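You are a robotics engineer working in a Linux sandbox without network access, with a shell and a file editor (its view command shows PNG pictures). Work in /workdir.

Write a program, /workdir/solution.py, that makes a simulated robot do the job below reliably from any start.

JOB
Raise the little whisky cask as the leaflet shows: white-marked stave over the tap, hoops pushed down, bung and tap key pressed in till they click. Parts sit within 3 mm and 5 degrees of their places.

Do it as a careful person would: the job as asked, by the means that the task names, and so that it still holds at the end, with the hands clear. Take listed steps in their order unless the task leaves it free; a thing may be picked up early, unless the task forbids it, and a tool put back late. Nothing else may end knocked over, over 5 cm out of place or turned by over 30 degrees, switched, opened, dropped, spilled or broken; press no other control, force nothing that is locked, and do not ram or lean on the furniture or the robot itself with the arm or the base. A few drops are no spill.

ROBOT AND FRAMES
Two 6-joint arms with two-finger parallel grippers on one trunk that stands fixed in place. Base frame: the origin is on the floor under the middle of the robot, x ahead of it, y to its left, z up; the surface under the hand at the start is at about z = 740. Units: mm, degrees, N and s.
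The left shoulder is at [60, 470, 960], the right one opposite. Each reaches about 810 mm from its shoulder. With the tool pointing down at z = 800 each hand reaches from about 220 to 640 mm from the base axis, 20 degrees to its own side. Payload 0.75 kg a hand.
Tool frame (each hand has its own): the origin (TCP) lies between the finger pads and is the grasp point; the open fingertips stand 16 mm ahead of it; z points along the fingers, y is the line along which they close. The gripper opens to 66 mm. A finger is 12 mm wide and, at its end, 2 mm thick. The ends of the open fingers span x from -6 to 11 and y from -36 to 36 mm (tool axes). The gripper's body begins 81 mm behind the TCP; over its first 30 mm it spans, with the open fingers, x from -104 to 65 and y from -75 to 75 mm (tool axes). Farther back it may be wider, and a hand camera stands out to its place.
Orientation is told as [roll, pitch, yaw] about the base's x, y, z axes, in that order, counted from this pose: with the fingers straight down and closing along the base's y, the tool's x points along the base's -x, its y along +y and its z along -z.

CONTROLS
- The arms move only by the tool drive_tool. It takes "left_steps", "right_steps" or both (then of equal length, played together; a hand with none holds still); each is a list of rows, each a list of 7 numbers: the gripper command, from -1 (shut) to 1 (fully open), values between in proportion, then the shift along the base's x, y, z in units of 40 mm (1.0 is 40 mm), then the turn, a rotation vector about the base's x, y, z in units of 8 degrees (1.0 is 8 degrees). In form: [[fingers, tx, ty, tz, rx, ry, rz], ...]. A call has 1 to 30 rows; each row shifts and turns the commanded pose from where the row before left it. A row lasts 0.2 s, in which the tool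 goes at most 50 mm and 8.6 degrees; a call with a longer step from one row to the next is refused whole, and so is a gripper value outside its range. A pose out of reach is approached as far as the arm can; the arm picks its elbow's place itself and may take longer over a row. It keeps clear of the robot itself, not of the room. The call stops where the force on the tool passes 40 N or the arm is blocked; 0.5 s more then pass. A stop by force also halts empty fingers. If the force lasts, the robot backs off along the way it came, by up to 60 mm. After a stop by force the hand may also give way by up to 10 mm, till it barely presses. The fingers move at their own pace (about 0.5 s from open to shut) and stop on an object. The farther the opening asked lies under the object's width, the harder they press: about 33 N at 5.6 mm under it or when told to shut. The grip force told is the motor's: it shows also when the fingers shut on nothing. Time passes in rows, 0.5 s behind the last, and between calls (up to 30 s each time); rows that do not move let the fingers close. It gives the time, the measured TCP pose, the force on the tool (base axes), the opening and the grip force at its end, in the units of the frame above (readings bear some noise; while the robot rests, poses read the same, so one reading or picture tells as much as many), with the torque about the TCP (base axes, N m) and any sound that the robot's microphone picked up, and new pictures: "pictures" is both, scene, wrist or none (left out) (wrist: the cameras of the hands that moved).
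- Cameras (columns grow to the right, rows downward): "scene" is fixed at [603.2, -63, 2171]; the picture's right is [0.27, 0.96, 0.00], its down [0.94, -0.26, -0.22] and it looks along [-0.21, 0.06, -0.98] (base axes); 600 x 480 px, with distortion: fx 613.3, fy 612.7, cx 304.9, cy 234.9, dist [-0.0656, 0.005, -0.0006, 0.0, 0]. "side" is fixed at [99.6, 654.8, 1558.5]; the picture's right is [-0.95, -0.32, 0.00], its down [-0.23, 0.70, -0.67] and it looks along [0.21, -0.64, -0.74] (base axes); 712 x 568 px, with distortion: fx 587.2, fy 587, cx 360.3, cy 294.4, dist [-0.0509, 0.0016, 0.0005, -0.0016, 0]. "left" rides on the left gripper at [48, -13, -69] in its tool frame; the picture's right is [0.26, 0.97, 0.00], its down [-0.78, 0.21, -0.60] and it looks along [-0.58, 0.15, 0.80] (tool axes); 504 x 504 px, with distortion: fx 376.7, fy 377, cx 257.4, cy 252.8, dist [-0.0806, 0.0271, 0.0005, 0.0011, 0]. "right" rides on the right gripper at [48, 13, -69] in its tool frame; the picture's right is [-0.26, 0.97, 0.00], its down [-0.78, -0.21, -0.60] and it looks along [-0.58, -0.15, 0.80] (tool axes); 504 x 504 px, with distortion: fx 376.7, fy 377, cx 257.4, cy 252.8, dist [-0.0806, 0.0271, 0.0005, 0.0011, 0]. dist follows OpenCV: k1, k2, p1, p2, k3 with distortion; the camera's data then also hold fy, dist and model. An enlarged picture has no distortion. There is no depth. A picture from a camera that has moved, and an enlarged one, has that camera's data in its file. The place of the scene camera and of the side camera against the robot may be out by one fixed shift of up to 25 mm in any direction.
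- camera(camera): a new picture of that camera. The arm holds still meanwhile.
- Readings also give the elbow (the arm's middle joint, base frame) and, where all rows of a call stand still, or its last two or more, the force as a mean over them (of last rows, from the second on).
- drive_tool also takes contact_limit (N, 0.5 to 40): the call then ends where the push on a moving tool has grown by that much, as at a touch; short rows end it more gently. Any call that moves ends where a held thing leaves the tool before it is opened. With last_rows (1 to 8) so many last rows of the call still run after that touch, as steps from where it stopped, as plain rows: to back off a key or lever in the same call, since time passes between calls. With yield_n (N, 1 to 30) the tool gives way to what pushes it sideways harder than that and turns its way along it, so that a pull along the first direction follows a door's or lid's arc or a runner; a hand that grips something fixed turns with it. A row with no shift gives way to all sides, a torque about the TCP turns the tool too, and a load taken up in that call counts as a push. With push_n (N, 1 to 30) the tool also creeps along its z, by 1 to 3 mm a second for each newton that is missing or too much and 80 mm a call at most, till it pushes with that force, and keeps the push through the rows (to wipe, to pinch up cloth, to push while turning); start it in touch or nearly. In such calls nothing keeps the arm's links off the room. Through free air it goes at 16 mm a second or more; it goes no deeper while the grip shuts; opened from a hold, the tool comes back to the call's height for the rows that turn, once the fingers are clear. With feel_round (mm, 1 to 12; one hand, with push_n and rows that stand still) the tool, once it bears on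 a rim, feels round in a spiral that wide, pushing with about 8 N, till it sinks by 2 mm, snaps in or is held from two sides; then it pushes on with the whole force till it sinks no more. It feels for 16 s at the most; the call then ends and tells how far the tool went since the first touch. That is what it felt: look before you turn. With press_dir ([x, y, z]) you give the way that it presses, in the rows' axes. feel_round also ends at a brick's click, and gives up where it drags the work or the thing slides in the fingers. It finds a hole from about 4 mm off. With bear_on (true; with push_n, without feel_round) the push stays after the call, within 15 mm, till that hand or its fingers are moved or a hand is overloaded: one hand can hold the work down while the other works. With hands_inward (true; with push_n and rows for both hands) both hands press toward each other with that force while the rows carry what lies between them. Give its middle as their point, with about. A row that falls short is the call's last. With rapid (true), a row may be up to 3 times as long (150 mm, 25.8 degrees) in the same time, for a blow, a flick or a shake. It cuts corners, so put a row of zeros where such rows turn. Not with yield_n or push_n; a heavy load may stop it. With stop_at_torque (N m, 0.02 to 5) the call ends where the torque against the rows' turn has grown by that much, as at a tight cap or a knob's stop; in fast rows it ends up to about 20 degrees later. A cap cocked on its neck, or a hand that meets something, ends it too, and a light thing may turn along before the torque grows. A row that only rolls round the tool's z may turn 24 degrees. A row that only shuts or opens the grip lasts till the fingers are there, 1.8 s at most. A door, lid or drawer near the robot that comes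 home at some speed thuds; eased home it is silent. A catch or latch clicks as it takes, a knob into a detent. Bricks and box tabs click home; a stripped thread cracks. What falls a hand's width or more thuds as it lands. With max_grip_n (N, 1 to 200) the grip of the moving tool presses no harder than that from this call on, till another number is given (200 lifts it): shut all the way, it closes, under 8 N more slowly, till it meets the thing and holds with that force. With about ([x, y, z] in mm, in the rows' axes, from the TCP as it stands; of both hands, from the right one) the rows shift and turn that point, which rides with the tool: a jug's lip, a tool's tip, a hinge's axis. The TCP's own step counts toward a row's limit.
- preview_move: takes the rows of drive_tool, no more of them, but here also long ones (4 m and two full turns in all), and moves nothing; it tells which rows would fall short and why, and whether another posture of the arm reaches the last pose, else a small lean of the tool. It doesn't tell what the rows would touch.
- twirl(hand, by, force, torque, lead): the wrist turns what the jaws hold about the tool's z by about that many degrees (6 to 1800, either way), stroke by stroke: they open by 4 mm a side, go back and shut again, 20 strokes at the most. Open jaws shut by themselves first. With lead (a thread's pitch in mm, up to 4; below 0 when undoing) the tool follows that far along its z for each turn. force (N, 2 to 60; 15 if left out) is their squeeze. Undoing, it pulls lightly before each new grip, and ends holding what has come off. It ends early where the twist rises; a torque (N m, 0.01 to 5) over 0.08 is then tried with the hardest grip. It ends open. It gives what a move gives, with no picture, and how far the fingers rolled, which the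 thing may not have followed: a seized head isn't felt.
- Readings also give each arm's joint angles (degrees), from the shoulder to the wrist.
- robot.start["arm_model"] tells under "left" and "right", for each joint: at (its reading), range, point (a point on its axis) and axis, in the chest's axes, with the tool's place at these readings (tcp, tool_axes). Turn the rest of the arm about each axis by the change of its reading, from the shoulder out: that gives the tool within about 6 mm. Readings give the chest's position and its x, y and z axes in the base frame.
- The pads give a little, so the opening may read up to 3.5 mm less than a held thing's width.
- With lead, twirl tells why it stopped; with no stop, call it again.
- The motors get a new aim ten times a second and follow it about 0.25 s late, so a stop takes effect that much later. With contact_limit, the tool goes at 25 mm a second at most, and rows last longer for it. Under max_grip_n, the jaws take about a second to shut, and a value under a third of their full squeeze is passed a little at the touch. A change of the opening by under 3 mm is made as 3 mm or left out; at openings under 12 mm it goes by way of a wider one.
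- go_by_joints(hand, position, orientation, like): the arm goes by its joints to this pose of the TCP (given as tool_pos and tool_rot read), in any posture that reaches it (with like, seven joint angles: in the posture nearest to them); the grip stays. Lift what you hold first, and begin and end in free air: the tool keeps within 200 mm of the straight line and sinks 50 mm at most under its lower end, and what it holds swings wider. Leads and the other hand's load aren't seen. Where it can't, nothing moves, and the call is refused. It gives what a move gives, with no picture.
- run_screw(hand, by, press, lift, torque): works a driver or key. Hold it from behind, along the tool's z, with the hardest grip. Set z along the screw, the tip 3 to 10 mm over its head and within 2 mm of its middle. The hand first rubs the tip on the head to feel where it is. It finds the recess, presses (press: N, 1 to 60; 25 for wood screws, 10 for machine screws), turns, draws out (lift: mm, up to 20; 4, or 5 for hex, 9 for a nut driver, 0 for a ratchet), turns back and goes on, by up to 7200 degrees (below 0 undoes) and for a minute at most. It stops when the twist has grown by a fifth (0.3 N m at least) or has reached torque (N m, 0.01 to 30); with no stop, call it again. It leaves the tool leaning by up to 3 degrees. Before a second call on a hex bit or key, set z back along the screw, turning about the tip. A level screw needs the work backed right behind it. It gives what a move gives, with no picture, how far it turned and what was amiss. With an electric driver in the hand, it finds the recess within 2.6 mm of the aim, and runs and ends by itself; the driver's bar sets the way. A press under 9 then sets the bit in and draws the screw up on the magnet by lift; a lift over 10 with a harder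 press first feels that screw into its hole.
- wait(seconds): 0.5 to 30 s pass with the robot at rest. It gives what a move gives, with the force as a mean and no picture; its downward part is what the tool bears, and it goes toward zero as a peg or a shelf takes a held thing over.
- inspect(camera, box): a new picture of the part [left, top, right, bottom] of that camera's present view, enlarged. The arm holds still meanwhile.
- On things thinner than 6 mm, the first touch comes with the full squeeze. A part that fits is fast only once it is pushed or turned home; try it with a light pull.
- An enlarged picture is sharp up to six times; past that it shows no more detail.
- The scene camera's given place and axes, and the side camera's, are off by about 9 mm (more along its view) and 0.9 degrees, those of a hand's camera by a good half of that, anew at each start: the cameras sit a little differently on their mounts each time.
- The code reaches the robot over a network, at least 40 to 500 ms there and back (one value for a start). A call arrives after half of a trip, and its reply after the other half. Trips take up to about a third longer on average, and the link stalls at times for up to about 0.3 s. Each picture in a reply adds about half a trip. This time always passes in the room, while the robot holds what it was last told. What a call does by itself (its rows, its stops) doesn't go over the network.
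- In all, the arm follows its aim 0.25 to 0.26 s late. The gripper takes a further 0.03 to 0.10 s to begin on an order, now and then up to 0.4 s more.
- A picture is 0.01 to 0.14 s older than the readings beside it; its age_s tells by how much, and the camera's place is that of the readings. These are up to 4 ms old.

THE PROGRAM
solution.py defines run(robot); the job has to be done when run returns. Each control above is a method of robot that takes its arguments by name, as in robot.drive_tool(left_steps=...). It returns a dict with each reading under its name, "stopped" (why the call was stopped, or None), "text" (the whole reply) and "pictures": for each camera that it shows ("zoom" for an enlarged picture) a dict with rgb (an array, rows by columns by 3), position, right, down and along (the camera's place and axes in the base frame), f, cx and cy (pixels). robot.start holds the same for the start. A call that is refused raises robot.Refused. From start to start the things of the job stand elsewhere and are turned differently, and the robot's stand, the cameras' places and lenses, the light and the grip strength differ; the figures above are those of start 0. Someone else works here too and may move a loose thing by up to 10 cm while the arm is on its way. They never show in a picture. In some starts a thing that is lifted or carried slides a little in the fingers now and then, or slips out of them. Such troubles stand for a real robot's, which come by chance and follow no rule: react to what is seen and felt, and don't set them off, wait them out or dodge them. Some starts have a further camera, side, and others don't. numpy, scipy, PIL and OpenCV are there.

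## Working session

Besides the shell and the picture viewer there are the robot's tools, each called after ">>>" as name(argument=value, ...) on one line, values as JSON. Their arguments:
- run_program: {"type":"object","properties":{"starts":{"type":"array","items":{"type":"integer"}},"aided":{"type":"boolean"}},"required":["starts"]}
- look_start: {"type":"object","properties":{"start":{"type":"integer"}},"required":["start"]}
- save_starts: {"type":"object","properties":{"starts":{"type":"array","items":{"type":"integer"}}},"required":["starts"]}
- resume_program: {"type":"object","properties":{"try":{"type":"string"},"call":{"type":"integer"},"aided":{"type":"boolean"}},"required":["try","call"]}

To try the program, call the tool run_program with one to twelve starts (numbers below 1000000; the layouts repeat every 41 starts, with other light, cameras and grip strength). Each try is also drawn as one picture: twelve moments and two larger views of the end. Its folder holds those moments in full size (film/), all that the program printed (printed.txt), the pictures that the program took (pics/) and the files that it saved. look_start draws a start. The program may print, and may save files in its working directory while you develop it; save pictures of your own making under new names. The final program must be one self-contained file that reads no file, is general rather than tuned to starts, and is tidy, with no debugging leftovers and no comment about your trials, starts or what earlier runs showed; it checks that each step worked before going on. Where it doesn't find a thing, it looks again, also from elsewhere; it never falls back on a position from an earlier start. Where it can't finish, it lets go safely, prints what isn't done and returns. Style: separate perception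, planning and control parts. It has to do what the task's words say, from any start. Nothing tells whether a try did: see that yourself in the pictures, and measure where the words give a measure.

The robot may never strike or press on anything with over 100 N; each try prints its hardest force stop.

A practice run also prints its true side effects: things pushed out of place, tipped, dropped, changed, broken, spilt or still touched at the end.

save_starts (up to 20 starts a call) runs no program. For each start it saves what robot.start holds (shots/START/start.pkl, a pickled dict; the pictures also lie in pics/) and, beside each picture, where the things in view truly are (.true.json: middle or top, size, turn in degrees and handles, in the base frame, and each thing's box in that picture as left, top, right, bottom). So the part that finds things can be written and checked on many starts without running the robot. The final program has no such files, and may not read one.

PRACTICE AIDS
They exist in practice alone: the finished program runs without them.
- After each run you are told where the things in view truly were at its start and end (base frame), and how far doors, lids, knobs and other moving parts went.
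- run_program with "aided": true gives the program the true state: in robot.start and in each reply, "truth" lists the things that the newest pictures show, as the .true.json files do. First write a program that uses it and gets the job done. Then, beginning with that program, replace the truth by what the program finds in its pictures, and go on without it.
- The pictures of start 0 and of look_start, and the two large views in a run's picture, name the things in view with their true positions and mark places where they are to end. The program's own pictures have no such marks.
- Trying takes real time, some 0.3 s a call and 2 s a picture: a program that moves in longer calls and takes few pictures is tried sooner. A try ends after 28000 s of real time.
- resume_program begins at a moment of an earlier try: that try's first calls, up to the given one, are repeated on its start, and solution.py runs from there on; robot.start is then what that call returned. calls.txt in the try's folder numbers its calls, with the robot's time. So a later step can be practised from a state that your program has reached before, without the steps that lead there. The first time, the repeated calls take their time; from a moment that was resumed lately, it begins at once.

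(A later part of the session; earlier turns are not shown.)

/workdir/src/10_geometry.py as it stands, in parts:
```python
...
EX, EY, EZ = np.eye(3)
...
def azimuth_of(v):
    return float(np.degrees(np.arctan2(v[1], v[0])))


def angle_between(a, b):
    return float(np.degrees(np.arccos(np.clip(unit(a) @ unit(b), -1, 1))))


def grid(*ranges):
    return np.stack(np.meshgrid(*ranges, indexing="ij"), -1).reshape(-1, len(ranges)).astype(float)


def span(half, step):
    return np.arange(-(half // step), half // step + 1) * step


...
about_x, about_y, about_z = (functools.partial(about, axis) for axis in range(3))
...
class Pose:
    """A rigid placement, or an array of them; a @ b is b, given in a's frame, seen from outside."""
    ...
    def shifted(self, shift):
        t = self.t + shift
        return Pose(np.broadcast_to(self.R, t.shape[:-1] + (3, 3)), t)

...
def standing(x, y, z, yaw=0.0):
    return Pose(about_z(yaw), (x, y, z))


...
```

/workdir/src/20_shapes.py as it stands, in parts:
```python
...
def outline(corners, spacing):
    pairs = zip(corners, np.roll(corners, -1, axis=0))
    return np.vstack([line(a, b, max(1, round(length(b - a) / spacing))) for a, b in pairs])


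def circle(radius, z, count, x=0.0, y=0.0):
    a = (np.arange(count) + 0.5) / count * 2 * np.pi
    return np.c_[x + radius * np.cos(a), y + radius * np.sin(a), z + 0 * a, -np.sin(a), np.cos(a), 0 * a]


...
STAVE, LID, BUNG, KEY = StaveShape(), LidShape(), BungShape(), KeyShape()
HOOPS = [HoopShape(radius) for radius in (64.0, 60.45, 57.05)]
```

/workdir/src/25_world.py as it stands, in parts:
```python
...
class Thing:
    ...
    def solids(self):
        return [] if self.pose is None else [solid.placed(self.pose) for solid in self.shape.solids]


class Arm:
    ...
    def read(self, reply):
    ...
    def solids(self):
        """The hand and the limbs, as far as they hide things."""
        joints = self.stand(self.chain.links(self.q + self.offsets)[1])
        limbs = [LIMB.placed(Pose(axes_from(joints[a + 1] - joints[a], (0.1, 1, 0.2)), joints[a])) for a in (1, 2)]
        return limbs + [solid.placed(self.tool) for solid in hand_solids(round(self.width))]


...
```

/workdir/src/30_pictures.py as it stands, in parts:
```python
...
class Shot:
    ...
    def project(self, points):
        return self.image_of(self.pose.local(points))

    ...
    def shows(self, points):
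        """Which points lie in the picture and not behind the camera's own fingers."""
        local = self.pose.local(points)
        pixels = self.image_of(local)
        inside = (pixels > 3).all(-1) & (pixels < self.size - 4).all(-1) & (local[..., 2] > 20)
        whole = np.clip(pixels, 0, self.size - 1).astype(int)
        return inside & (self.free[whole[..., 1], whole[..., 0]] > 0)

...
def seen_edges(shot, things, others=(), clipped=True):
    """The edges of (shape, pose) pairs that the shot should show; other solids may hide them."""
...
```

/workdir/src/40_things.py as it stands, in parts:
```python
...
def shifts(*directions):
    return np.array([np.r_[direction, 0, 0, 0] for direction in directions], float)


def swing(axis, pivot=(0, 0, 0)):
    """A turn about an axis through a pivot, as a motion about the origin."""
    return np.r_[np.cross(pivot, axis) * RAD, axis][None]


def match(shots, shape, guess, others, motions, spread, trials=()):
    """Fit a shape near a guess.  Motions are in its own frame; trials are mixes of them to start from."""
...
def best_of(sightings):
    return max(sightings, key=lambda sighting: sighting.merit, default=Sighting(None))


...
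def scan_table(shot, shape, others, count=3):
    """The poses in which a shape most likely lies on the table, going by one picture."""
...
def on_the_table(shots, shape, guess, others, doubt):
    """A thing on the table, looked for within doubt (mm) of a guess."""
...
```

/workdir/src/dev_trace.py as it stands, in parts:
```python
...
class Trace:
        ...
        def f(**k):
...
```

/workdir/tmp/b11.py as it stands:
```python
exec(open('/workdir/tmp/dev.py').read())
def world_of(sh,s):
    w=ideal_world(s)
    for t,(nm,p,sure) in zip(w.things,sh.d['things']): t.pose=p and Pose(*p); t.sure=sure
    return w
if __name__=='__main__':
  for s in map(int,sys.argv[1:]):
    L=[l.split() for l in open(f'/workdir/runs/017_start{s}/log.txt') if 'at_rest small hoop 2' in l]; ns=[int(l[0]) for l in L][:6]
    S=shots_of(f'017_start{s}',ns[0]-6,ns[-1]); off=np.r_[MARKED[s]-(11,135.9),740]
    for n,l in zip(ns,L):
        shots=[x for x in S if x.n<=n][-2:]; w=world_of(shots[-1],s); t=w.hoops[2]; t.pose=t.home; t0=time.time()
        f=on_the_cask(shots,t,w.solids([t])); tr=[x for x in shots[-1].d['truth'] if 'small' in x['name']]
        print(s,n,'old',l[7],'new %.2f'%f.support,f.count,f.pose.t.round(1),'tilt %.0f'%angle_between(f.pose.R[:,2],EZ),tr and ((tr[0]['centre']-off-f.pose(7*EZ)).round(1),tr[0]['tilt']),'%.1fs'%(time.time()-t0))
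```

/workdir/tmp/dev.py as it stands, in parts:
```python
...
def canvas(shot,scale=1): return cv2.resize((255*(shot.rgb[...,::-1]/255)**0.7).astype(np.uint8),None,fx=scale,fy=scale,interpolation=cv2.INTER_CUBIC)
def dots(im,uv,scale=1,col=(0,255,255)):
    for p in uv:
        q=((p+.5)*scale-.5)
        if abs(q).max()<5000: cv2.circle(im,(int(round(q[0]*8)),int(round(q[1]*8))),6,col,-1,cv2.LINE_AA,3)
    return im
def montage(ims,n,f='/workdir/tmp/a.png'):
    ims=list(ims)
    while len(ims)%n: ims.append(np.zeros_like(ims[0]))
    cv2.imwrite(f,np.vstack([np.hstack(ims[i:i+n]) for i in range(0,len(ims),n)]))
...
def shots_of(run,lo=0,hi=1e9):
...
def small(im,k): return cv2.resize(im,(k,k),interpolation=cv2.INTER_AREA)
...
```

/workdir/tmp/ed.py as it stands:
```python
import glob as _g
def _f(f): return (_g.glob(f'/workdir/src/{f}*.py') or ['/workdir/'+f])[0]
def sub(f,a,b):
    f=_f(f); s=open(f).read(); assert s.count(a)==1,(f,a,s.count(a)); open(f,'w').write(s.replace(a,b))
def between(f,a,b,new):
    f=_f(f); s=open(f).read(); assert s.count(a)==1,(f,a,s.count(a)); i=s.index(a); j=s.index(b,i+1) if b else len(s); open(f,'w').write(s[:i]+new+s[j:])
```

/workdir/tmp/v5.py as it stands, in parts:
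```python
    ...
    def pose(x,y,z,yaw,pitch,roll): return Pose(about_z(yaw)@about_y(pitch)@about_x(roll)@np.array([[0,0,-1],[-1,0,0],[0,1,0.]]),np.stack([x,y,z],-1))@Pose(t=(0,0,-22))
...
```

View /workdir/tmp/a.png

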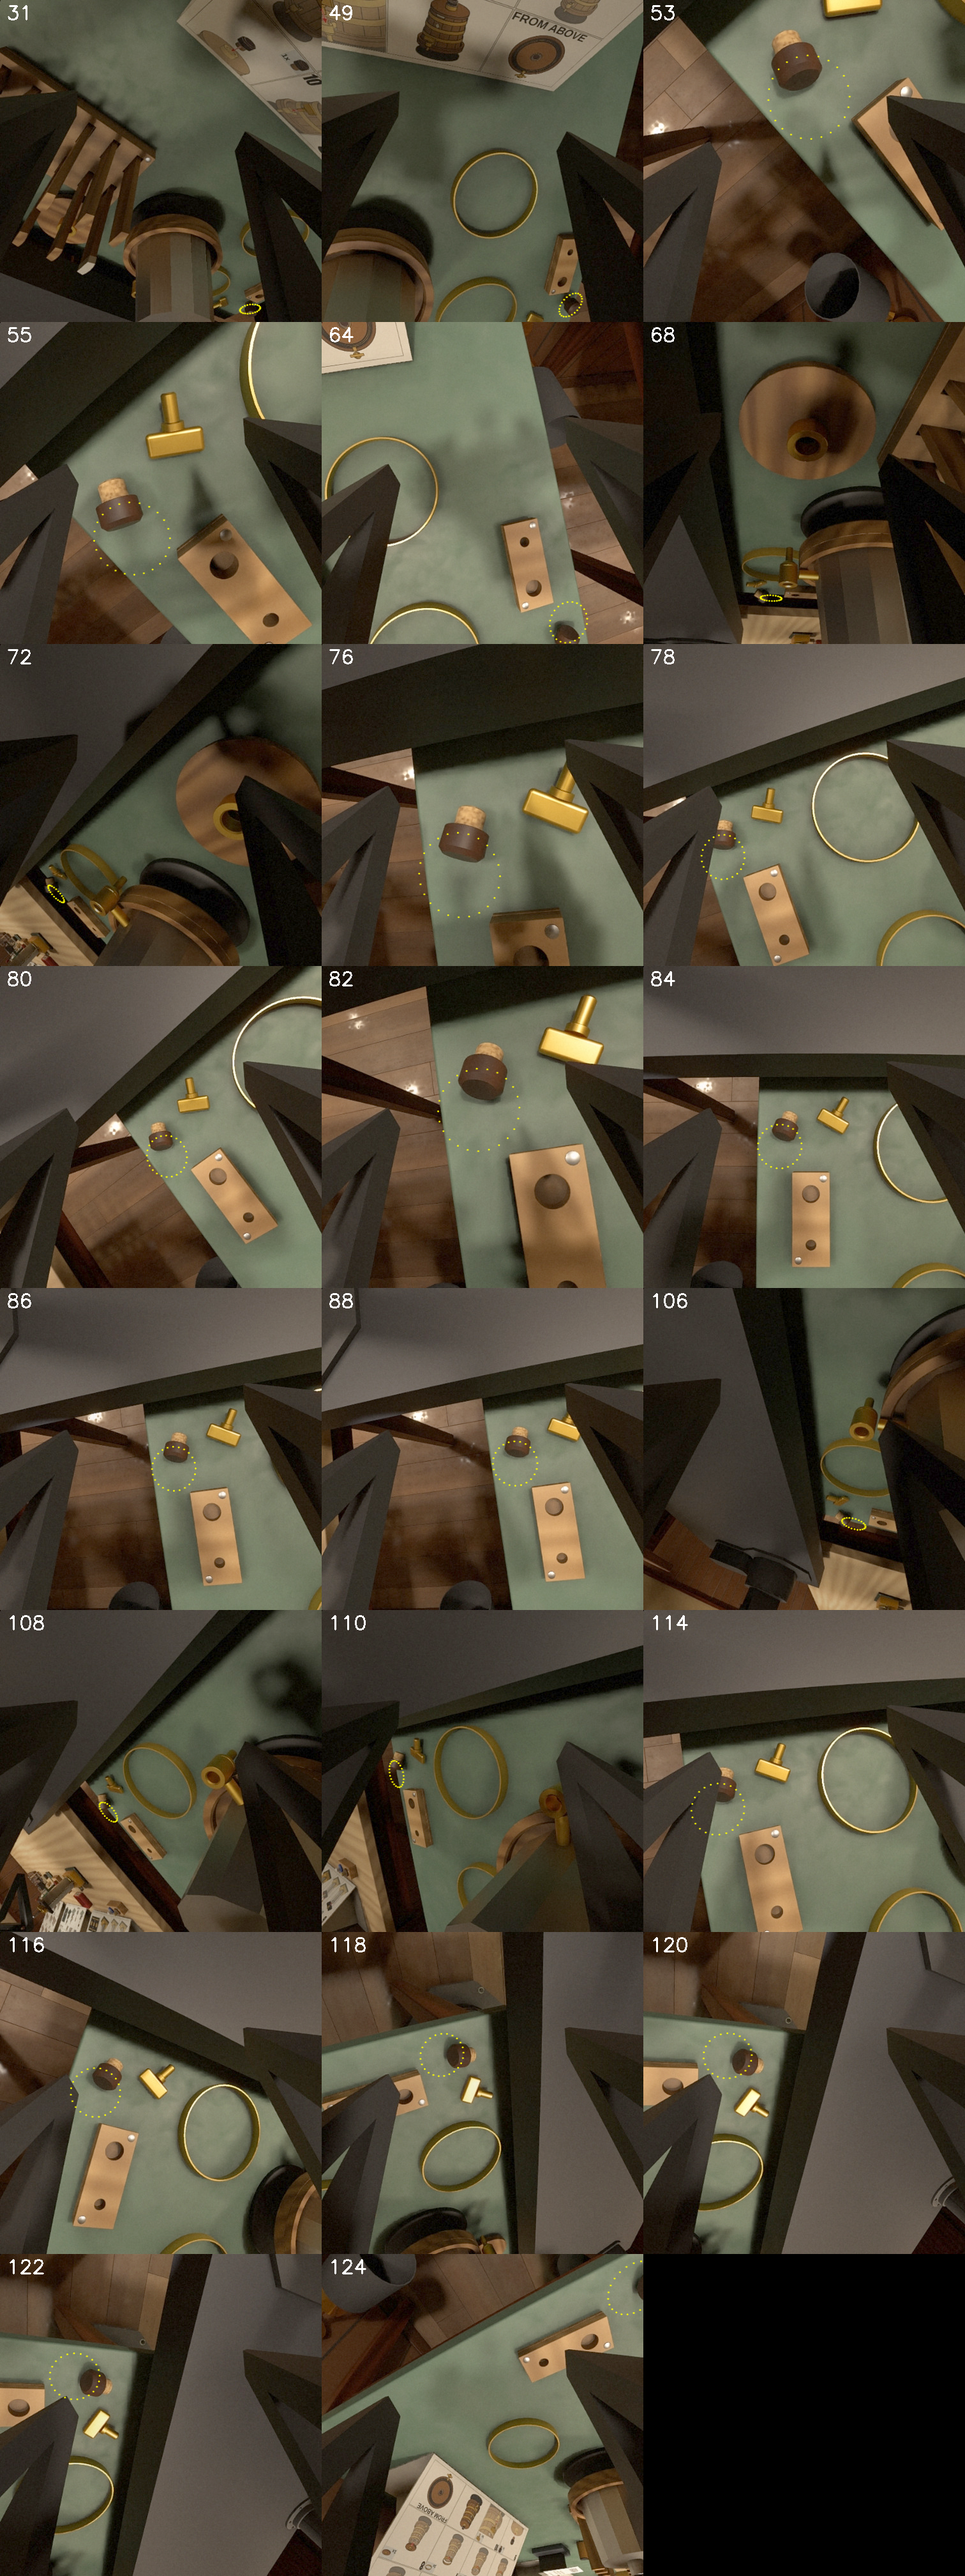

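```bash
cd /workdir && sed -n '/^class Shape/,/^class Stave/p' src/20_shapes.py; sed -n '/^class Hoop/,/^def hand_/p' src/20_shapes.py; cat src/55_routes.py | sed -n '1,175p'
```

```text
class Shape:
    """Edges to look for, solids that hide edges and stand in the way, and points on the skin.

    A loose thing also has its rests: the poses in which it lies on the table, each with a
    sketch of the edges that show from anywhere above.  It looks the same after a turn by period.
    Its marks are the points that have to be in the right place when it is put somewhere.
    """
    fixed_edges = np.zeros((0, 6))
    solids, rests, period, marks = (), (), 360, np.zeros((1, 3))

    def edges(self, eye):
        return self.fixed_edges


class BaseShape(Shape):
    """The stand with its groove, the twelve-sided liner and the tap.  The tap points along +x."""
    FLOOR, RIM, TOP, NECK = 62.2, 71.9, 168.4, 188.1
    FOOT_APOTHEM, TOP_APOTHEM = 57.0, 47.8
    TAP_X, TAP_TOP, TAP_BOTTOM, TAP_RADIUS, PIPE = 89.2, 92.1, 70.1, 10.3, 78.4

    def __init__(self):
        corners = np.array([heading(15 + 30 * k) for k in range(12)]) / np.cos(15 * RAD)
        top = corners * self.TOP_APOTHEM + self.TOP * EZ
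        foot = corners * self.FOOT_APOTHEM + self.FLOOR * EZ
        self.fixed_edges = np.vstack(
            [outline(top, 4), outline(foot, 10)] + [line(a, b, 7) for a, b in zip(top, foot)]
            + [circle(11.8, self.NECK, 20), circle(9.0, self.NECK, 16), circle(11.8, self.TOP, 12),
               circle(77.1, self.RIM, 90), circle(68.7, self.RIM, 72), circle(77.1, 46.6, 40),
               circle(self.TAP_RADIUS, self.TAP_TOP, 24, self.TAP_X), circle(6.3, self.TAP_TOP, 14, self.TAP_X)])
        self.solids = [Solid(np.vstack([top, foot])), drum(11.8, self.TOP, self.NECK), drum(77.1, 0, self.FLOOR, sides=32),
                       drum(self.TAP_RADIUS, self.TAP_BOTTOM, self.TAP_TOP, self.TAP_X), drum(5, 50, self.TAP_BOTTOM, self.TAP_X, 8)]
        self.solids += ring_solids(list(itertools.product((69.3, 77.1), (self.FLOOR, self.RIM))), 12)

    def edges(self, eye):
        across = unit(np.cross(EX, eye - self.PIPE * EZ)) * 4.5
        pipe = [line((57, 0, self.PIPE) + s * across, (77, 0, self.PIPE) + s * across, 5) for s in (-1, 1)]
        return np.vstack([self.fixed_edges, flanks(11.8, self.TOP, self.NECK, eye, 4), *pipe,
                          flanks(self.TAP_RADIUS, self.TAP_BOTTOM, self.TAP_TOP, eye, 4, self.TAP_X)])


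class StaveShape(Shape):
class HoopShape(Shape):
    """A slightly tapered band; the origin is in the middle of its wide, lower edge."""
    HEIGHT, WALL, period = 14.0, 1.7, 15

    def __init__(self, radius):
        self.radius, self.top_radius = radius, radius - 1.2
        section = [(r + side * self.WALL / 2, z) for r, z in ((self.top_radius, self.HEIGHT), (radius, 0)) for side in (-1, 1)]
        self.fixed_edges = np.vstack([circle(r, z, 60) for r, z in section])
        self.solids = ring_solids([(r + 0.4 * (r < radius - z / 12), z) for r, z in section], 24)
        self.skin, self.marks = self.fixed_edges[::3, :3], circle(radius, 0, 4)[:, :3]
        self.rests = [(Pose(), np.vstack([circle(self.top_radius, self.HEIGHT, 36), circle(radius, 0, 24)]))]


class LidShape(Shape):
    """A disc on a spigot, with a brass collar round the bung's hole."""
    RADIUS, UNDERSIDE, FACE, COLLAR, TOP, period = 55.8, 8.4, 18.2, 15.8, 34.0, 15

    def __init__(self):
        above = np.vstack([circle(self.RADIUS, self.FACE, 60), circle(self.COLLAR, self.TOP, 24), circle(9.3, self.TOP, 16)])
        self.fixed_edges = np.vstack([above, circle(self.RADIUS, self.UNDERSIDE, 30), circle(self.COLLAR, self.FACE, 24)])
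        self.solids = [drum(43, 0, self.UNDERSIDE), drum(self.RADIUS, self.UNDERSIDE, self.FACE, sides=36), drum(self.COLLAR, self.FACE, self.TOP)]
        self.skin = np.vstack([solid.corners[::2] for solid in self.solids[:2]])
        self.rests = [(Pose(), above[::2])]

    def edges(self, eye):
        return np.vstack([self.fixed_edges, flanks(self.COLLAR, self.FACE, self.TOP, eye, 4)])


class BungShape(Shape):
    """A cork shank under a dark, bevelled head; the origin is at the shank's tip."""
    SHANK, BEVEL, TOP, RADIUS, period = 15.2, 28.0, 31.0, 14.0, 15

    def __init__(self):
        head = np.vstack([circle(self.RADIUS, self.SHANK, 28), circle(self.RADIUS, self.BEVEL, 28), circle(11, self.TOP, 24)])
        self.fixed_edges = np.vstack([head, circle(9, 2.5, 14)])
        self.solids = [Solid(head[::2, :3]), drum(9, 2.5, self.SHANK)]
        self.skin = np.vstack([head[::4, :3], circle(8, 0, 8)[:, :3]])
        profile = np.array([(side * r, 0, z) for side in (-1, 1) for r, z in ((9, 1), (9, 15), (14, 15), (14, 30))[::side]], float)
        self.rests = [(Pose(), head[28::2]), (Pose(about_x(90), (0, 0, self.RADIUS)), outline(profile, 4))]

    def edges(self, eye):
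        return np.vstack([self.fixed_edges, flanks(self.RADIUS, self.SHANK, self.BEVEL, eye, 5), flanks(9, 2.5, self.SHANK, eye, 5)])


class KeyShape(Shape):
    """Shank, flange and paddle, along z from the shank's tip; the paddle's width lies along x."""
    SHANK, FLANGE, TOP, WIDTH, THICKNESS, ROUNDING, period = 18.0, 23.0, 39.5, 37.2, 6.6, 2.0, 180

    def __init__(self):
        self.middle = (self.FLANGE + self.TOP) / 2 * EZ
        self.half = np.array([self.WIDTH, self.THICKNESS, self.TOP - self.FLANGE]) / 2
        self.fixed_edges = np.vstack([circle(4.0, 0, 14), circle(7.3, self.SHANK, 20), circle(7.3, self.FLANGE, 14)])
        paddle = self.middle + (self.half - 0.5) * np.array(list(itertools.product((-1, 1), repeat=3)))
        self.solids = [drum(4.9, 1, self.SHANK, sides=12), drum(7.3, self.SHANK, self.FLANGE, sides=14), Solid(paddle)]
        self.skin = np.vstack([paddle, circle(5, 0, 6)[:, :3], circle(7.3, 20, 6)[:, :3]])
        steps = ((5, 0), (5, self.FLANGE - 3), (9, self.FLANGE), (self.half[0], self.FLANGE), (self.half[0], self.TOP))
        sketch = outline(np.array([(side * r, 0, z) for side in (-1, 1) for r, z in steps[::side]]), 4)
        self.rests = [(Pose(about_x(103), (0, 0, 12.5)), sketch)]

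    def edges(self, eye):
        """Of the paddle's rounded edges, only those on its outline show."""
        edges = [self.fixed_edges, flanks(4.9, 1.5, self.SHANK, eye, 7), flanks(7.3, self.SHANK, self.FLANGE, eye, 2)]
        for axis, signs in itertools.product(range(3), itertools.product((-1, 1), repeat=2)):
            along, corner = np.eye(3)[axis] * (self.half - self.ROUNDING), np.insert(signs, axis, 0)
            middle = self.middle + corner * (self.half - self.ROUNDING)
            out = unit(np.cross(along, eye - middle))
            out *= np.sign(out @ corner)
            if (out * corner >= 0).all():
                edges.append(line(middle - along, middle + along, round(length(along) / 1.3)) + np.r_[self.ROUNDING * out, 0, 0, 0])
        return np.vstack(edges)


FINGERTIP = np.array([3.2, 0.0, 16.3])
PAD = np.array([2.8, 0.0, 11.0])


def finger_point(x, outward, z, side, width):
    return np.array([x, side * (width / 2 + outward), z])


def finger_edges(width):
    """The outline of the fingers that their own camera sees, in the tool's frame."""
    edges = []
    for side in (-1, 1):
        near, far = finger_point(8.0, 0, 16.4, side, width), finger_point(-1.7, -0.1, 16.1, side, width)
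        edges += [line(near, far, 10)[1:-1], line(far, finger_point(-18.9, 4.7, -31, side, width), 24)[1:],
                  line(near + (0, side * 2, 0), finger_point(17.6, 22.3, -31, side, width), 24)[1:24 if width > 45 else 12]]
    return np.vstack(edges)


def finger_solids(width):
    """Each finger's blade and its root."""
    blade = [(8, 0, 16.4), (-1.7, 0, 16.4), (8, 2, 16.4), (-1.7, 2, 16.4),
             (17.6, 4.7, -31), (-18.9, 4.7, -31), (17.6, 22.3, -31), (-18.9, 22.3, -31)]
    root = blade[4:] + [(x, d, -81) for x in (-36, 28) for d in (6, 42)]
    return [Solid([finger_point(*p, side, width) for p in part]) for side in (-1, 1) for part in (blade, root)]


@functools.cache
def hand_solids(width):
# ======================================================================================
# Planning: grips, and routes from station to station
# ======================================================================================

FINGER_FACE = np.vstack([np.linspace((8, 0, 16.4), (17.6, 0, -31), 100), np.linspace((-1.7, 0, 16.4), (-18.9, 0, -31), 100)])

Grip = collections.namedtuple("Grip", "pose width opening cost")


def pinches(edge, up, across, tilts, bite, width, opening, cost=0.0):
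    """Grips that close along across over an edge.  The fingers lean by each tilt and reach bite below the edge."""
    along, grips = np.cross(across, up), []
    for tilt, side in itertools.product(tilts, (1, -1)):
        R = axes_from(turn(across * tilt) @ -up, side * across)
        heights, offsets = FINGER_FACE @ R.T @ up, FINGER_FACE @ R.T @ along
        touching = offsets[heights < heights.min() + bite]
        origin = edge - up * (heights.min() + bite) - along * (touching.min() + touching.max()) / 2
        grips.append(Grip(Pose(R, origin), width, opening, cost + 0.6 * (tilt / 60) ** 2))
    return grips


@functools.cache
def grips_for(shape):
    """The ways to hold a shape; a grip's pose is the tool's in the shape's frame."""
    if shape is STAVE:
        bites = (14, 20, 0), (10.5, 18, 0.4), (7.5, 16, 1.0)
        spots = [(0, span(65, 5))] + [(x, np.r_[-65:-34:5, 35:66:5]) for x in (-3.5, 3.5)]
        by_top = [pinches((x, 0, STAVE.LENGTH), EZ, EY, tilts, bite, STAVE.THICKNESS, opening, cost + abs(x) / 10)
                  for bite, opening, cost in bites for x, tilts in spots]
        by_edges = [pinches((0, 4.5 * side, 124), side * EY, EX, (-40, 0, 40), 7.5, 28, 42, 3) for side in (-1, 1)]
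        return sum(by_top + by_edges, [])
    if shape is LID:
        return pinches(LID.TOP * EZ, EZ, EY, span(50, 10), 13.5, 2 * LID.COLLAR, 48)
    if shape is BUNG:
        return [grip for opening, cost in ((44, 0), (35, 1))
                for grip in pinches(BUNG.TOP * EZ, EZ, EY, span(50, 10), 13.5, 2 * BUNG.RADIUS, opening, cost)]
    if shape is KEY:
        up = KEY.rests[0][0].R[2]
        lying = [pinches(KEY.middle + KEY.THICKNESS / 2 * EY, up, EX, (-40, -20, 0, 20, 30, 35, 38, 41, 44, 47, 49), 7.5,
                         KEY.WIDTH, opening, cost) for opening, cost in ((52, 0), (43, 1))]
        by_shank = pinches((0, 5, 10), up, EX, span(45, 15), 11, 10, 22, 2)
        by_ends = pinches((0, 0, KEY.TOP / 2), up, np.cross(EX, up), span(45, 15), 7, KEY.TOP, 48, 4)
        return sum(lying, []) + by_shank + by_ends + pinches(KEY.TOP * EZ, EZ, EX, span(45, 5), 12, KEY.WIDTH, 52)
    up, outward = turn(-LEAN * EY) @ EZ, turn(-LEAN * EY) @ EX
    return pinches((shape.top_radius, 0, shape.HEIGHT), up, outward, span(50, 10), 6.5 if shape is HOOPS[-1] else 8.5, shape.WALL, 14)


def seated(grip, meant):
    """A grip once the pads have squared and centred the thing; along them it stays as it was."""
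    step = Pose().step_to(meant.inverse() @ grip)
    return meant @ Pose().moved(step * (1, 0, 1, 0, 1, 0))


class Station:
    """Where a thing can be let go: its poses on the way there, first in free air and then in touch."""

    def __init__(self, above, down):
        self.above, self.down, self.way, self.pose = above, down, above + down, down[-1]


def groove_station(place, pose=None):
    lift = 40 if place == 0 else 21
    down = [stave_seat(place, lift, -2, 3), stave_seat(place, 0, -2, 3), stave_seat(place)] if pose is None else [pose]
    return Station([stave_seat(place, lift, 13, 3), stave_seat(place, lift, 3, 3)], down)


def stations_at(shape, pose):
    """The stations for a thing that rests in this pose, one for each of its symmetries."""
    if shape is STAVE and groove_place(pose) is not None:
        return [groove_station(groove_place(pose), pose)]
    over_cask = shape in HOOPS and length(pose.t[:2]) < 60
    lift = max(52, CASK_TOP + 25 - pose.t[2]) if over_cask else 52
    return [Station([same.shifted(lift * EZ)], [same]) for same in alike(shape, pose)]


def home_stations(thing):
    """The stations from which a thing gets to its home."""
    def station(pose):
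        if thing.shape in HOOPS:
            pose = Pose(pose.R, (0, 0, CASK_TOP - 3.3))
            return Station([pose.shifted(26 * EZ), pose.shifted(8 * EZ)], [pose])
        depth = {LID: LID.UNDERSIDE, BUNG: BUNG.SHANK, KEY: KEY.SHANK}[thing.shape]
        poses = [pose.shifted((depth + height) * EZ) for height in (20, 4, -7.5)]
        return Station(poses[:2], poses[2:])

    if thing.shape is STAVE:
        return [groove_station(groove_place(thing.home))]
    return [station(pose) for pose in alike(thing.shape, thing.home)]


def varied(world, thing, station, misses):
    """A station's way after so many misses.  A stave keeps off its neighbours, and if need be shoulders them aside."""
    along, inward, _ = station.pose.R.T
    place = groove_place(station.pose) if thing.shape is STAVE else None
    if place is None:
        shift = 2 * heading(90 * misses) * (misses > 1)
        return Station(*([pose.shifted(shift) for pose in poses] for poses in (station.above, station.down)))
    neighbours = {groove_place(other.pose): other.pose for other in world.staves if other.pose and other is not thing}
    aside = np.mean([stave_seat(k).local(neighbours[k % 12].t)[0] if k % 12 in neighbours else 3 * (k - place)
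                     for k in (place - 1, place + 1)])
    sway = np.array([0, 1, -1, 0] if misses else [0]) * (1.5 + 0.5 * misses) * (-1) ** misses
    touching = [station.down[0].shifted((aside + x) * along + min(misses, 1.5) * inward) for x in sway]
    return Station([pose.shifted(aside * along) for pose in station.above], touching + station.down[1:])


def standoff(tool):
    """Where the empty hand waits, wide open, before it goes in to this pose."""
    back = tool.shifted(-22 * tool.R[..., 2])
    return back.shifted(np.maximum(tool.t[..., 2] + 30 - back.t[..., 2], 62 - back(FINGERTIP)[..., 2])[..., None] * EZ)


def strain(q):
    """A cost for postures near the joints' limits."""
    return (np.maximum(0, 1 - np.minimum(q - JOINT_LOW, JOINT_HIGH - q) / 25) ** 2).sum(-1)


@functools.cache
def grip_table(shape):
    poses, *numbers = zip(*grips_for(shape))
    return Pose.stack(poses), *np.array(numbers, float)


def grip_costs(arm, shape, station, solids):
    """What each grip costs this arm at a station: infinite if out of reach or without room."""
    poses, widths, openings, costs = grip_table(shape)
    tools = [pose @ poses for pose in station.way]
    waiting = standoff(tools[-1])
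    halfway = Pose(waiting.R, (waiting.t + 2 * tools[-1].t) / 3)
    postures = arm.joints_for(Pose.stack([*tools, halfway, waiting]), 4)
    costs = np.nan_to_num(costs / 2 + 0.4 * strain(postures).max(0), nan=np.inf)
    for width, opening in set(zip(widths, openings)):
        least = np.where(np.isfinite(costs) & (widths == width) & (openings == opening), 8.0, np.nan)
        for stage, gap, less in ((-3, opening, 0), (-3, width, -0.5), (-2, opening, 0), (-1, 66, 3), (0, width, 2)):
            some = np.flatnonzero(least > 0.7)
            if len(some):
                least[some] = np.minimum(least[some], Room(arm, solids, gap).at(postures[stage, some], 8, tips_on_table=True) - less)
        costs += np.where(least <= 0.7, np.inf, 0.1 * np.fmax(4 - least, 0) ** 2)
    return costs


Move = collections.namedtuple("Move", "arm grip start end")


def cheapest_route(arms, shape, starts, relays, goals, costs_at):
    """(cost, moves) from a start to a goal, by way of relays if need be.  Each of them is a list of stations."""
    stops = [starts, *relays, goals]
    tables = [np.array([[costs_at(arm, station) for arm in arms] for station in stop]) for stop in stops]
    least = np.array([table.min(0).ravel() for table in tables])
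    pairs = least[:, None] + least[None]
    total, previous = dijkstra(pairs.min(2) + 2, indices=0, return_predecessors=True)
    here, moves = len(stops) - 1, []
    while previous[here] >= 0:
        arm, grip = divmod(pairs[previous[here], here].argmin(), len(grips_for(shape)))
        start, end = (stops[k][tables[k][:, arm, grip].argmin()] for k in (previous[here], here))
        moves.insert(0, Move(arms[arm], grips_for(shape)[grip], start, end))
        here = previous[here]
    return total[-1], moves


def table_relays(world, thing):
    """Free spots on the table, handy for both arms, where a thing can be laid down to be taken anew."""
    rest = max((rest for rest, _ in thing.shape.rests), key=lambda rest: rest.R[2] @ thing.pose.R[2])
    rest = rest.shifted(-rest(thing.shape.skin).mean(0) * (1, 1, 0))
    radius = max(np.linalg.norm(rest(thing.shape.skin)[:, :2], axis=1).max(), 42)
    spots = grid(np.arange(radius - 185, 232 - radius, 8), np.arange(radius - 350, 390 - radius, 8), [0])
    for solid in world.solids([thing]):
        spots = spots[solid.gap(spots + solid.centre * EZ) > radius + 8]
    spots = spots[sorted(set(peaks(-cdist(spots, world.shoulders()).max(1), spots, 70, 7)))] if len(spots) else spots
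    yaws = [0] if thing.shape.period < 180 and rest.R[2, 2] > 0.99 else range(0, 360, 30)
    return [stations_at(thing.shape, standing(*spot, yaw) @ rest) for spot in spots for yaw in yaws]


def upright_relays(world, stave):
    """The free places in the groove and slots in the rack."""
    taken = np.array([other.pose.t for other in world.staves if other.pose is not None] + [stave_seat(0).t])
```

```bash
cd /workdir && cat > tmp/p4.py <<'E'
exec(open('/workdir/tmp/b11.py').read().split("if __name__")[0])
S={x.n:x for x in shots_of('020_start12',50,125)}
ims=[]
for n in (53,55,76,82,84,116,118,122):
    x=S[n]; w=world_of(x,12); others=w.solids()
    G=scan_table(x,BUNG,others); F=[on_the_table([x],BUNG,g,others,3) for g in G]
    print(n,[(f.pose(20*EZ).round(1).tolist(),round(azimuth_of(f.pose.R[:,2])),round(angle_between(f.pose.R[:,2],EZ)),'%.2f %.2f'%(f.support,f.contrast)) for f in F])
    im=canvas(x,3)
    if F: f=best_of(F); dots(im,x.project(seen_edges(x,[(BUNG,f.pose)])[:,:3]),3)
    u,v=(x.project(np.array([-120,-337,14.]))*3).astype(int); im=cv2.copyMakeBorder(im,200,200,200,200,0); ims.append(im[v+30:v+370,u+30:u+370])
montage(ims,4)
E
timeout 300 python3 tmp/p4.py
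```

```text
53 [([-173.3, -357.0, 14.0], -104, 90, '0.26 0.62'), ([-115.0, -335.2, 20.0], 161, 0, '0.38 0.73'), ([-171.2, -351.6, 14.0], 93, 90, '0.33 0.52')]
55 [([-118.2, -334.5, 14.0], -23, 90, '0.48 0.91'), ([-127.8, -276.4, 14.0], -29, 90, '0.50 0.53'), ([-127.0, -337.1, 14.0], 167, 90, '0.35 0.48')]
76 [([-117.7, -334.6, 14.0], -24, 90, '0.57 0.82'), ([-148.6, -370.7, 14.0], 172, 90, '0.38 0.00'), ([-127.0, -324.6, 14.0], 155, 90, '0.28 0.33')]
82 [([-114.0, -333.0, 20.0], 118, 0, '0.37 0.73'), ([-116.8, -280.1, 14.0], 41, 90, '0.28 0.11'), ([-120.3, -286.4, 14.0], 145, 90, '0.26 0.03')]
84 [([-115.9, -334.0, 20.0], 70, 0, '0.52 0.74'), ([-121.4, -333.1, 14.0], -23, 90, '0.46 0.67'), ([-114.9, -337.9, 14.0], -112, 90, '0.36 0.57')]
116 [([-114.7, -336.3, 20.0], 76, 0, '0.45 0.73'), ([-110.3, -336.2, 14.0], -13, 90, '0.41 0.45'), ([-115.8, -340.7, 14.0], -121, 90, '0.41 0.51')]
118 [([-112.9, -340.0, 20.0], 137, 0, '0.49 0.62'), ([27.1, -90.6, 14.1], -131, 90, '0.41 0.10'), ([-19.3, -77.8, 14.1], 136, 90, '0.31 0.00')]
122 [([-113.8, -339.2, 20.0], 3, 0, '0.46 0.65'), ([-94.7, -117.9, 14.0], -30, 90, '0.23 0.01'), ([-102.5, -114.8, 13.9], 159, 90, '0.32 0.01')]
```

View /workdir/tmp/a.png

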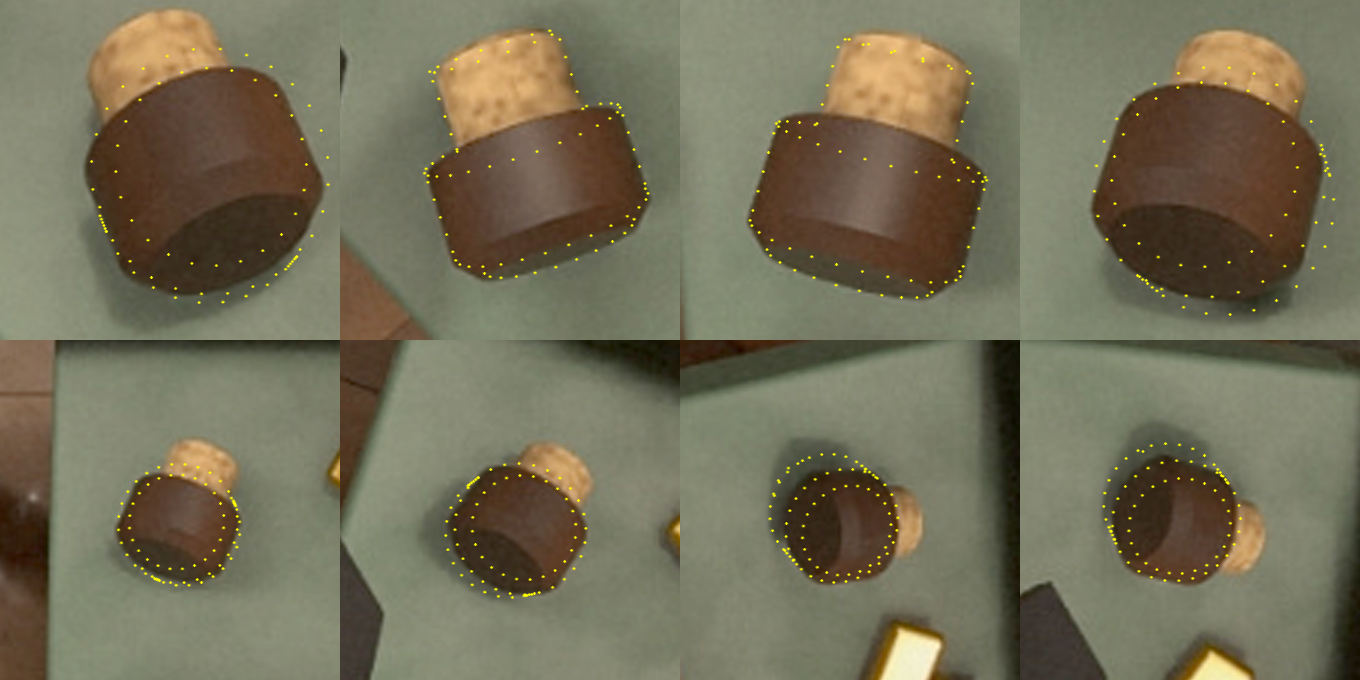

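```bash
cd /workdir && cat > tmp/p5.py <<'E'
exec(open('/workdir/tmp/b11.py').read().split("if __name__")[0])
S={x.n:x for x in shots_of('020_start12',50,125)}
sh=[S[n] for n in (53,55,76,82,84,116,118,122)]
g=standing(0,0,0,-24+90)@Pose(about_x(70)); g=g.shifted(np.array([-118,-335,15])-g(20*EZ))
for _ in range(3):
    f=match(sh,BUNG,g,[],np.vstack([shifts(EX,EY,EZ),swing(EX,15*EZ),swing(EY,15*EZ)]),(3,3,3,8,8),grid(span(2,1),span(2,1),span(2,1))); g=f.pose
    print(g.t,g(15.2*EZ),angle_between(g.R[:,2],EZ),azimuth_of(g.R[:,2]),f.support)
ims=[]
for x in sh:
    im=canvas(x,3); dots(im,x.project(seen_edges(x,[(BUNG,g)])[:,:3]),3)
    u,v=(x.project(np.array([-120,-337,14.]))*3).astype(int); im=cv2.copyMakeBorder(im,200,200,200,200,0); ims.append(im[v+30:v+370,u+30:u+370])
montage(ims[:4],4)
E
timeout 300 python3 tmp/p5.py; grep -h "FOUND bung\|FOUND tap" runs/01[57]*/log.txt runs/020*/log.txt | cut -c13-90 | sort | uniq | head -70
```

```text
[-135.14 -328.53    8.22] [-121.64 -333.07   13.54] 69.5178260999371 -18.60428997987505 0.8727272727272727
[-135.14 -328.55    8.22] [-121.64 -333.08   13.54] 69.50689866119151 -18.547481186152382 0.8727272727272727
[-135.14 -328.55    8.22] [-121.64 -333.08   13.54] 69.50673215037182 -18.546768978131254 0.8742424242424243
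FOUND bung [-102.1, -323.0, -0.1] yaw -0 tilt 0 
FOUND bung [-135.4, -296.0, -0.1] yaw -0 tilt 0 
FOUND bung [-135.5, -295.9, -0.0] yaw 0 tilt 0 
FOUND bung [-135.6, -295.8, -0.1] yaw 0 tilt 0 
FOUND bung [-138.4, -47.7, -0.1] yaw -0 tilt 0 
FOUND bung [-138.6, -47.6, -0.1] yaw 0 tilt 0 
FOUND bung [-142.7, 10.9, -0.1] yaw -0 tilt 0 
FOUND bung [-145.0, 31.6, -0.0] yaw -0 tilt 0 
FOUND bung [-145.0, 32.3, -0.1] yaw 0 tilt 0 
FOUND bung [-162.6, -194.3, -0.0] yaw -0 tilt 0 
FOUND bung [-92.4, -326.0, -0.1] yaw -0 tilt 0 
FOUND bung [103.3, -328.2, -0.1] yaw 0 tilt 0 
FOUND bung [104.2, -328.1, -0.1] yaw 0 tilt 0 
FOUND bung [107.6, -304.9, -0.1] yaw 0 tilt 0 
FOUND bung [107.7, -304.8, -0.1] yaw -0 tilt 0 
FOUND bung [122.1, -310.6, -0.1] yaw -0 tilt 0 
FOUND bung [122.6, -310.9, -0.1] yaw 0 tilt 0 
FOUND bung [127.0, 41.9, -0.1] yaw 0 tilt 0 
FOUND bung [127.3, 42.1, -0.1] yaw -0 tilt 0 
FOUND bung [128.9, -348.8, -0.1] yaw 0 tilt 0 
FOUND bung [181.7, -289.5, -0.0] yaw -0 tilt 0 
FOUND bung [182.2, -289.1, -0.0] yaw 0 tilt 0 
FOUND bung [182.3, -289.2, -0.0] yaw -0 tilt 0 
FOUND bung [37.4, -351.5, -0.1] yaw 0 tilt 0 
FOUND bung [42.1, -166.7, -0.1] yaw -0 tilt 0 
FOUND tap key [-10.3, -335.3, 12.5] yaw 25 tilt 103 
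FOUND tap key [-113.5, -319.4, 12.5] yaw 52 tilt 103 
FOUND tap key [-124.5, -351.2, 12.5] yaw 148 tilt 103 
FOUND tap key [-124.7, -351.5, 12.5] yaw 148 tilt 103 
FOUND tap key [-128.0, -273.8, 12.5] yaw 8 tilt 103 
FOUND tap key [-128.9, -327.2, 12.5] yaw 139 tilt 103 
FOUND tap key [-128.9, -327.3, 12.5] yaw 139 tilt 103 
FOUND tap key [-153.1, -263.6, 12.5] yaw 59 tilt 103 
FOUND tap key [-174.6, -269.4, 12.6] yaw 87 tilt 103 
FOUND tap key [-53.2, -276.6, 12.5] yaw -103 tilt 103 
FOUND tap key [-53.3, -276.6, 12.5] yaw -104 tilt 103 
FOUND tap key [-61.1, -343.4, 12.5] yaw -109 tilt 103 
FOUND tap key [118.0, -368.4, 12.5] yaw -136 tilt 103 
FOUND tap key [148.0, -71.1, 12.5] yaw -11 tilt 103 
FOUND tap key [148.9, -70.5, 12.4] yaw -11 tilt 103 
FOUND tap key [148.9, -70.8, 12.5] yaw -11 tilt 103 
FOUND tap key [198.4, -347.9, 12.4] yaw 175 tilt 103 
FOUND tap key [198.9, -347.2, 12.4] yaw 174 tilt 103 
FOUND tap key [53.0, -372.1, 12.5] yaw -147 tilt 103 
FOUND tap key [53.1, -372.1, 12.5] yaw -146 tilt 103 
FOUND tap key [62.2, -204.3, 12.5] yaw -144 tilt 103 
FOUND tap key [62.4, -203.8, 12.5] yaw -144 tilt 103 
FOUND tap key [79.4, -309.5, 12.5] yaw -95 tilt 103 
FOUND tap key [98.2, -319.7, 12.5] yaw 112 tilt 103 
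```

View /workdir/tmp/a.png

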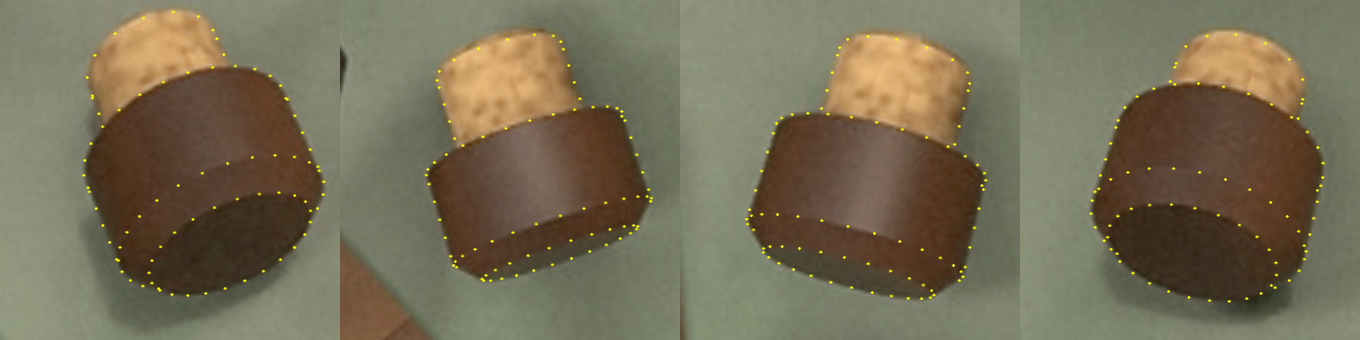

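```bash
cd /workdir && cat > tmp/e1.py <<'E'
exec(open('tmp/ed.py').read())
sub('20_shapes','''        self.rests = [(Pose(), head[28::2]), (Pose(about_x(90), (0, 0, self.RADIUS)), outline(profile, 4))]
''','''        lying = Pose(about_x(69.5), 8 * EZ), Pose(about_x(90), self.RADIUS * EZ)
        self.rests = [(Pose(), head[28::2])] + [(pose, outline(profile, 4)) for pose in lying]
''')
E
python3 tmp/e1.py; timeout 200 python3 tmp/p4.py | cut -c1-200; cat > tmp/p1.py <<'E'
exec(open('/workdir/tmp/b11.py').read().split("if __name__")[0])
ims=[]
for x in shots_of('020_start12',29,94):
    p=np.array([[-95,305,7.]])+circle(56,0,24)[:,:3]
    if x.shows(p).any():
        w=world_of(x,12); o=w.solids()
        print(x.n,x.shows(p).mean(),[(f.pose.t.round(),'%.2f %.2f'%(f.support,f.contrast)) for f in [on_the_table([x],HOOPS[2],g,o,3) for g in scan_table(x,HOOPS[2],o)]])
        im=dots(canvas(x),x.project(p)); cv2.putText(im,str(x.n),(10,30),0,1,(255,255,255),2); ims.append(small(im,400))
montage(ims[:6],3)
E
timeout 300 python3 tmp/p1.py
```

```text
53 [([-173.3, -357.0, 14.0], -104, 90, '0.26 0.62'), ([-115.0, -335.2, 20.0], 161, 0, '0.38 0.73'), ([-170.6, -361.3, 15.0], -85, 70, '0.39 0.47')]
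55 [([-117.3, -334.7, 15.0], -18, 69, '0.83 0.91'), ([-118.2, -334.5, 14.0], -23, 90, '0.48 0.91'), ([-123.2, -366.9, 15.0], 85, 69, '0.38 -0.28')]
76 [([-117.3, -334.5, 15.0], -19, 69, '0.89 0.90'), ([-117.7, -334.6, 14.0], -24, 90, '0.57 0.82'), ([-143.3, -371.8, 15.0], 79, 69, '0.30 0.00')]
82 [([-114.0, -333.0, 20.0], 118, 0, '0.37 0.73'), ([-116.8, -280.1, 14.0], 41, 90, '0.28 0.11'), ([-120.3, -286.4, 14.0], 145, 90, '0.26 0.03')]
84 [([-115.9, -334.0, 20.0], 70, 0, '0.52 0.74'), ([-113.4, -336.1, 15.0], -15, 69, '0.45 0.60'), ([-121.4, -333.1, 14.0], -23, 90, '0.46 0.67')]
116 [([-104.2, -117.9, 14.9], -40, 70, '0.30 0.03'), ([-114.7, -336.3, 20.0], 76, 0, '0.45 0.73'), ([-115.5, -119.7, 15.0], -32, 70, '0.28 0.03')]
118 [([-105.9, -118.6, 14.9], -50, 70, '0.34 0.00'), ([-120.3, -118.0, 15.0], -30, 69, '0.32 0.01'), ([-110.3, -118.5, 15.0], -108, 70, '0.20 0.01')]
122 [([-116.1, -120.7, 14.9], -39, 70, '0.39 0.02'), ([-99.0, -118.1, 14.9], -42, 70, '0.35 0.00'), ([-92.4, -115.0, 14.9], -111, 70, '0.26 0.01')]
33 0.20833333333333334 [(array([-94., 150.,   0.]), '0.42 0.49'), (array([-101.,  157.,   -0.]), '0.30 -0.16')]
35 0.375 []
39 0.5416666666666666 []
94 0.25 []
```

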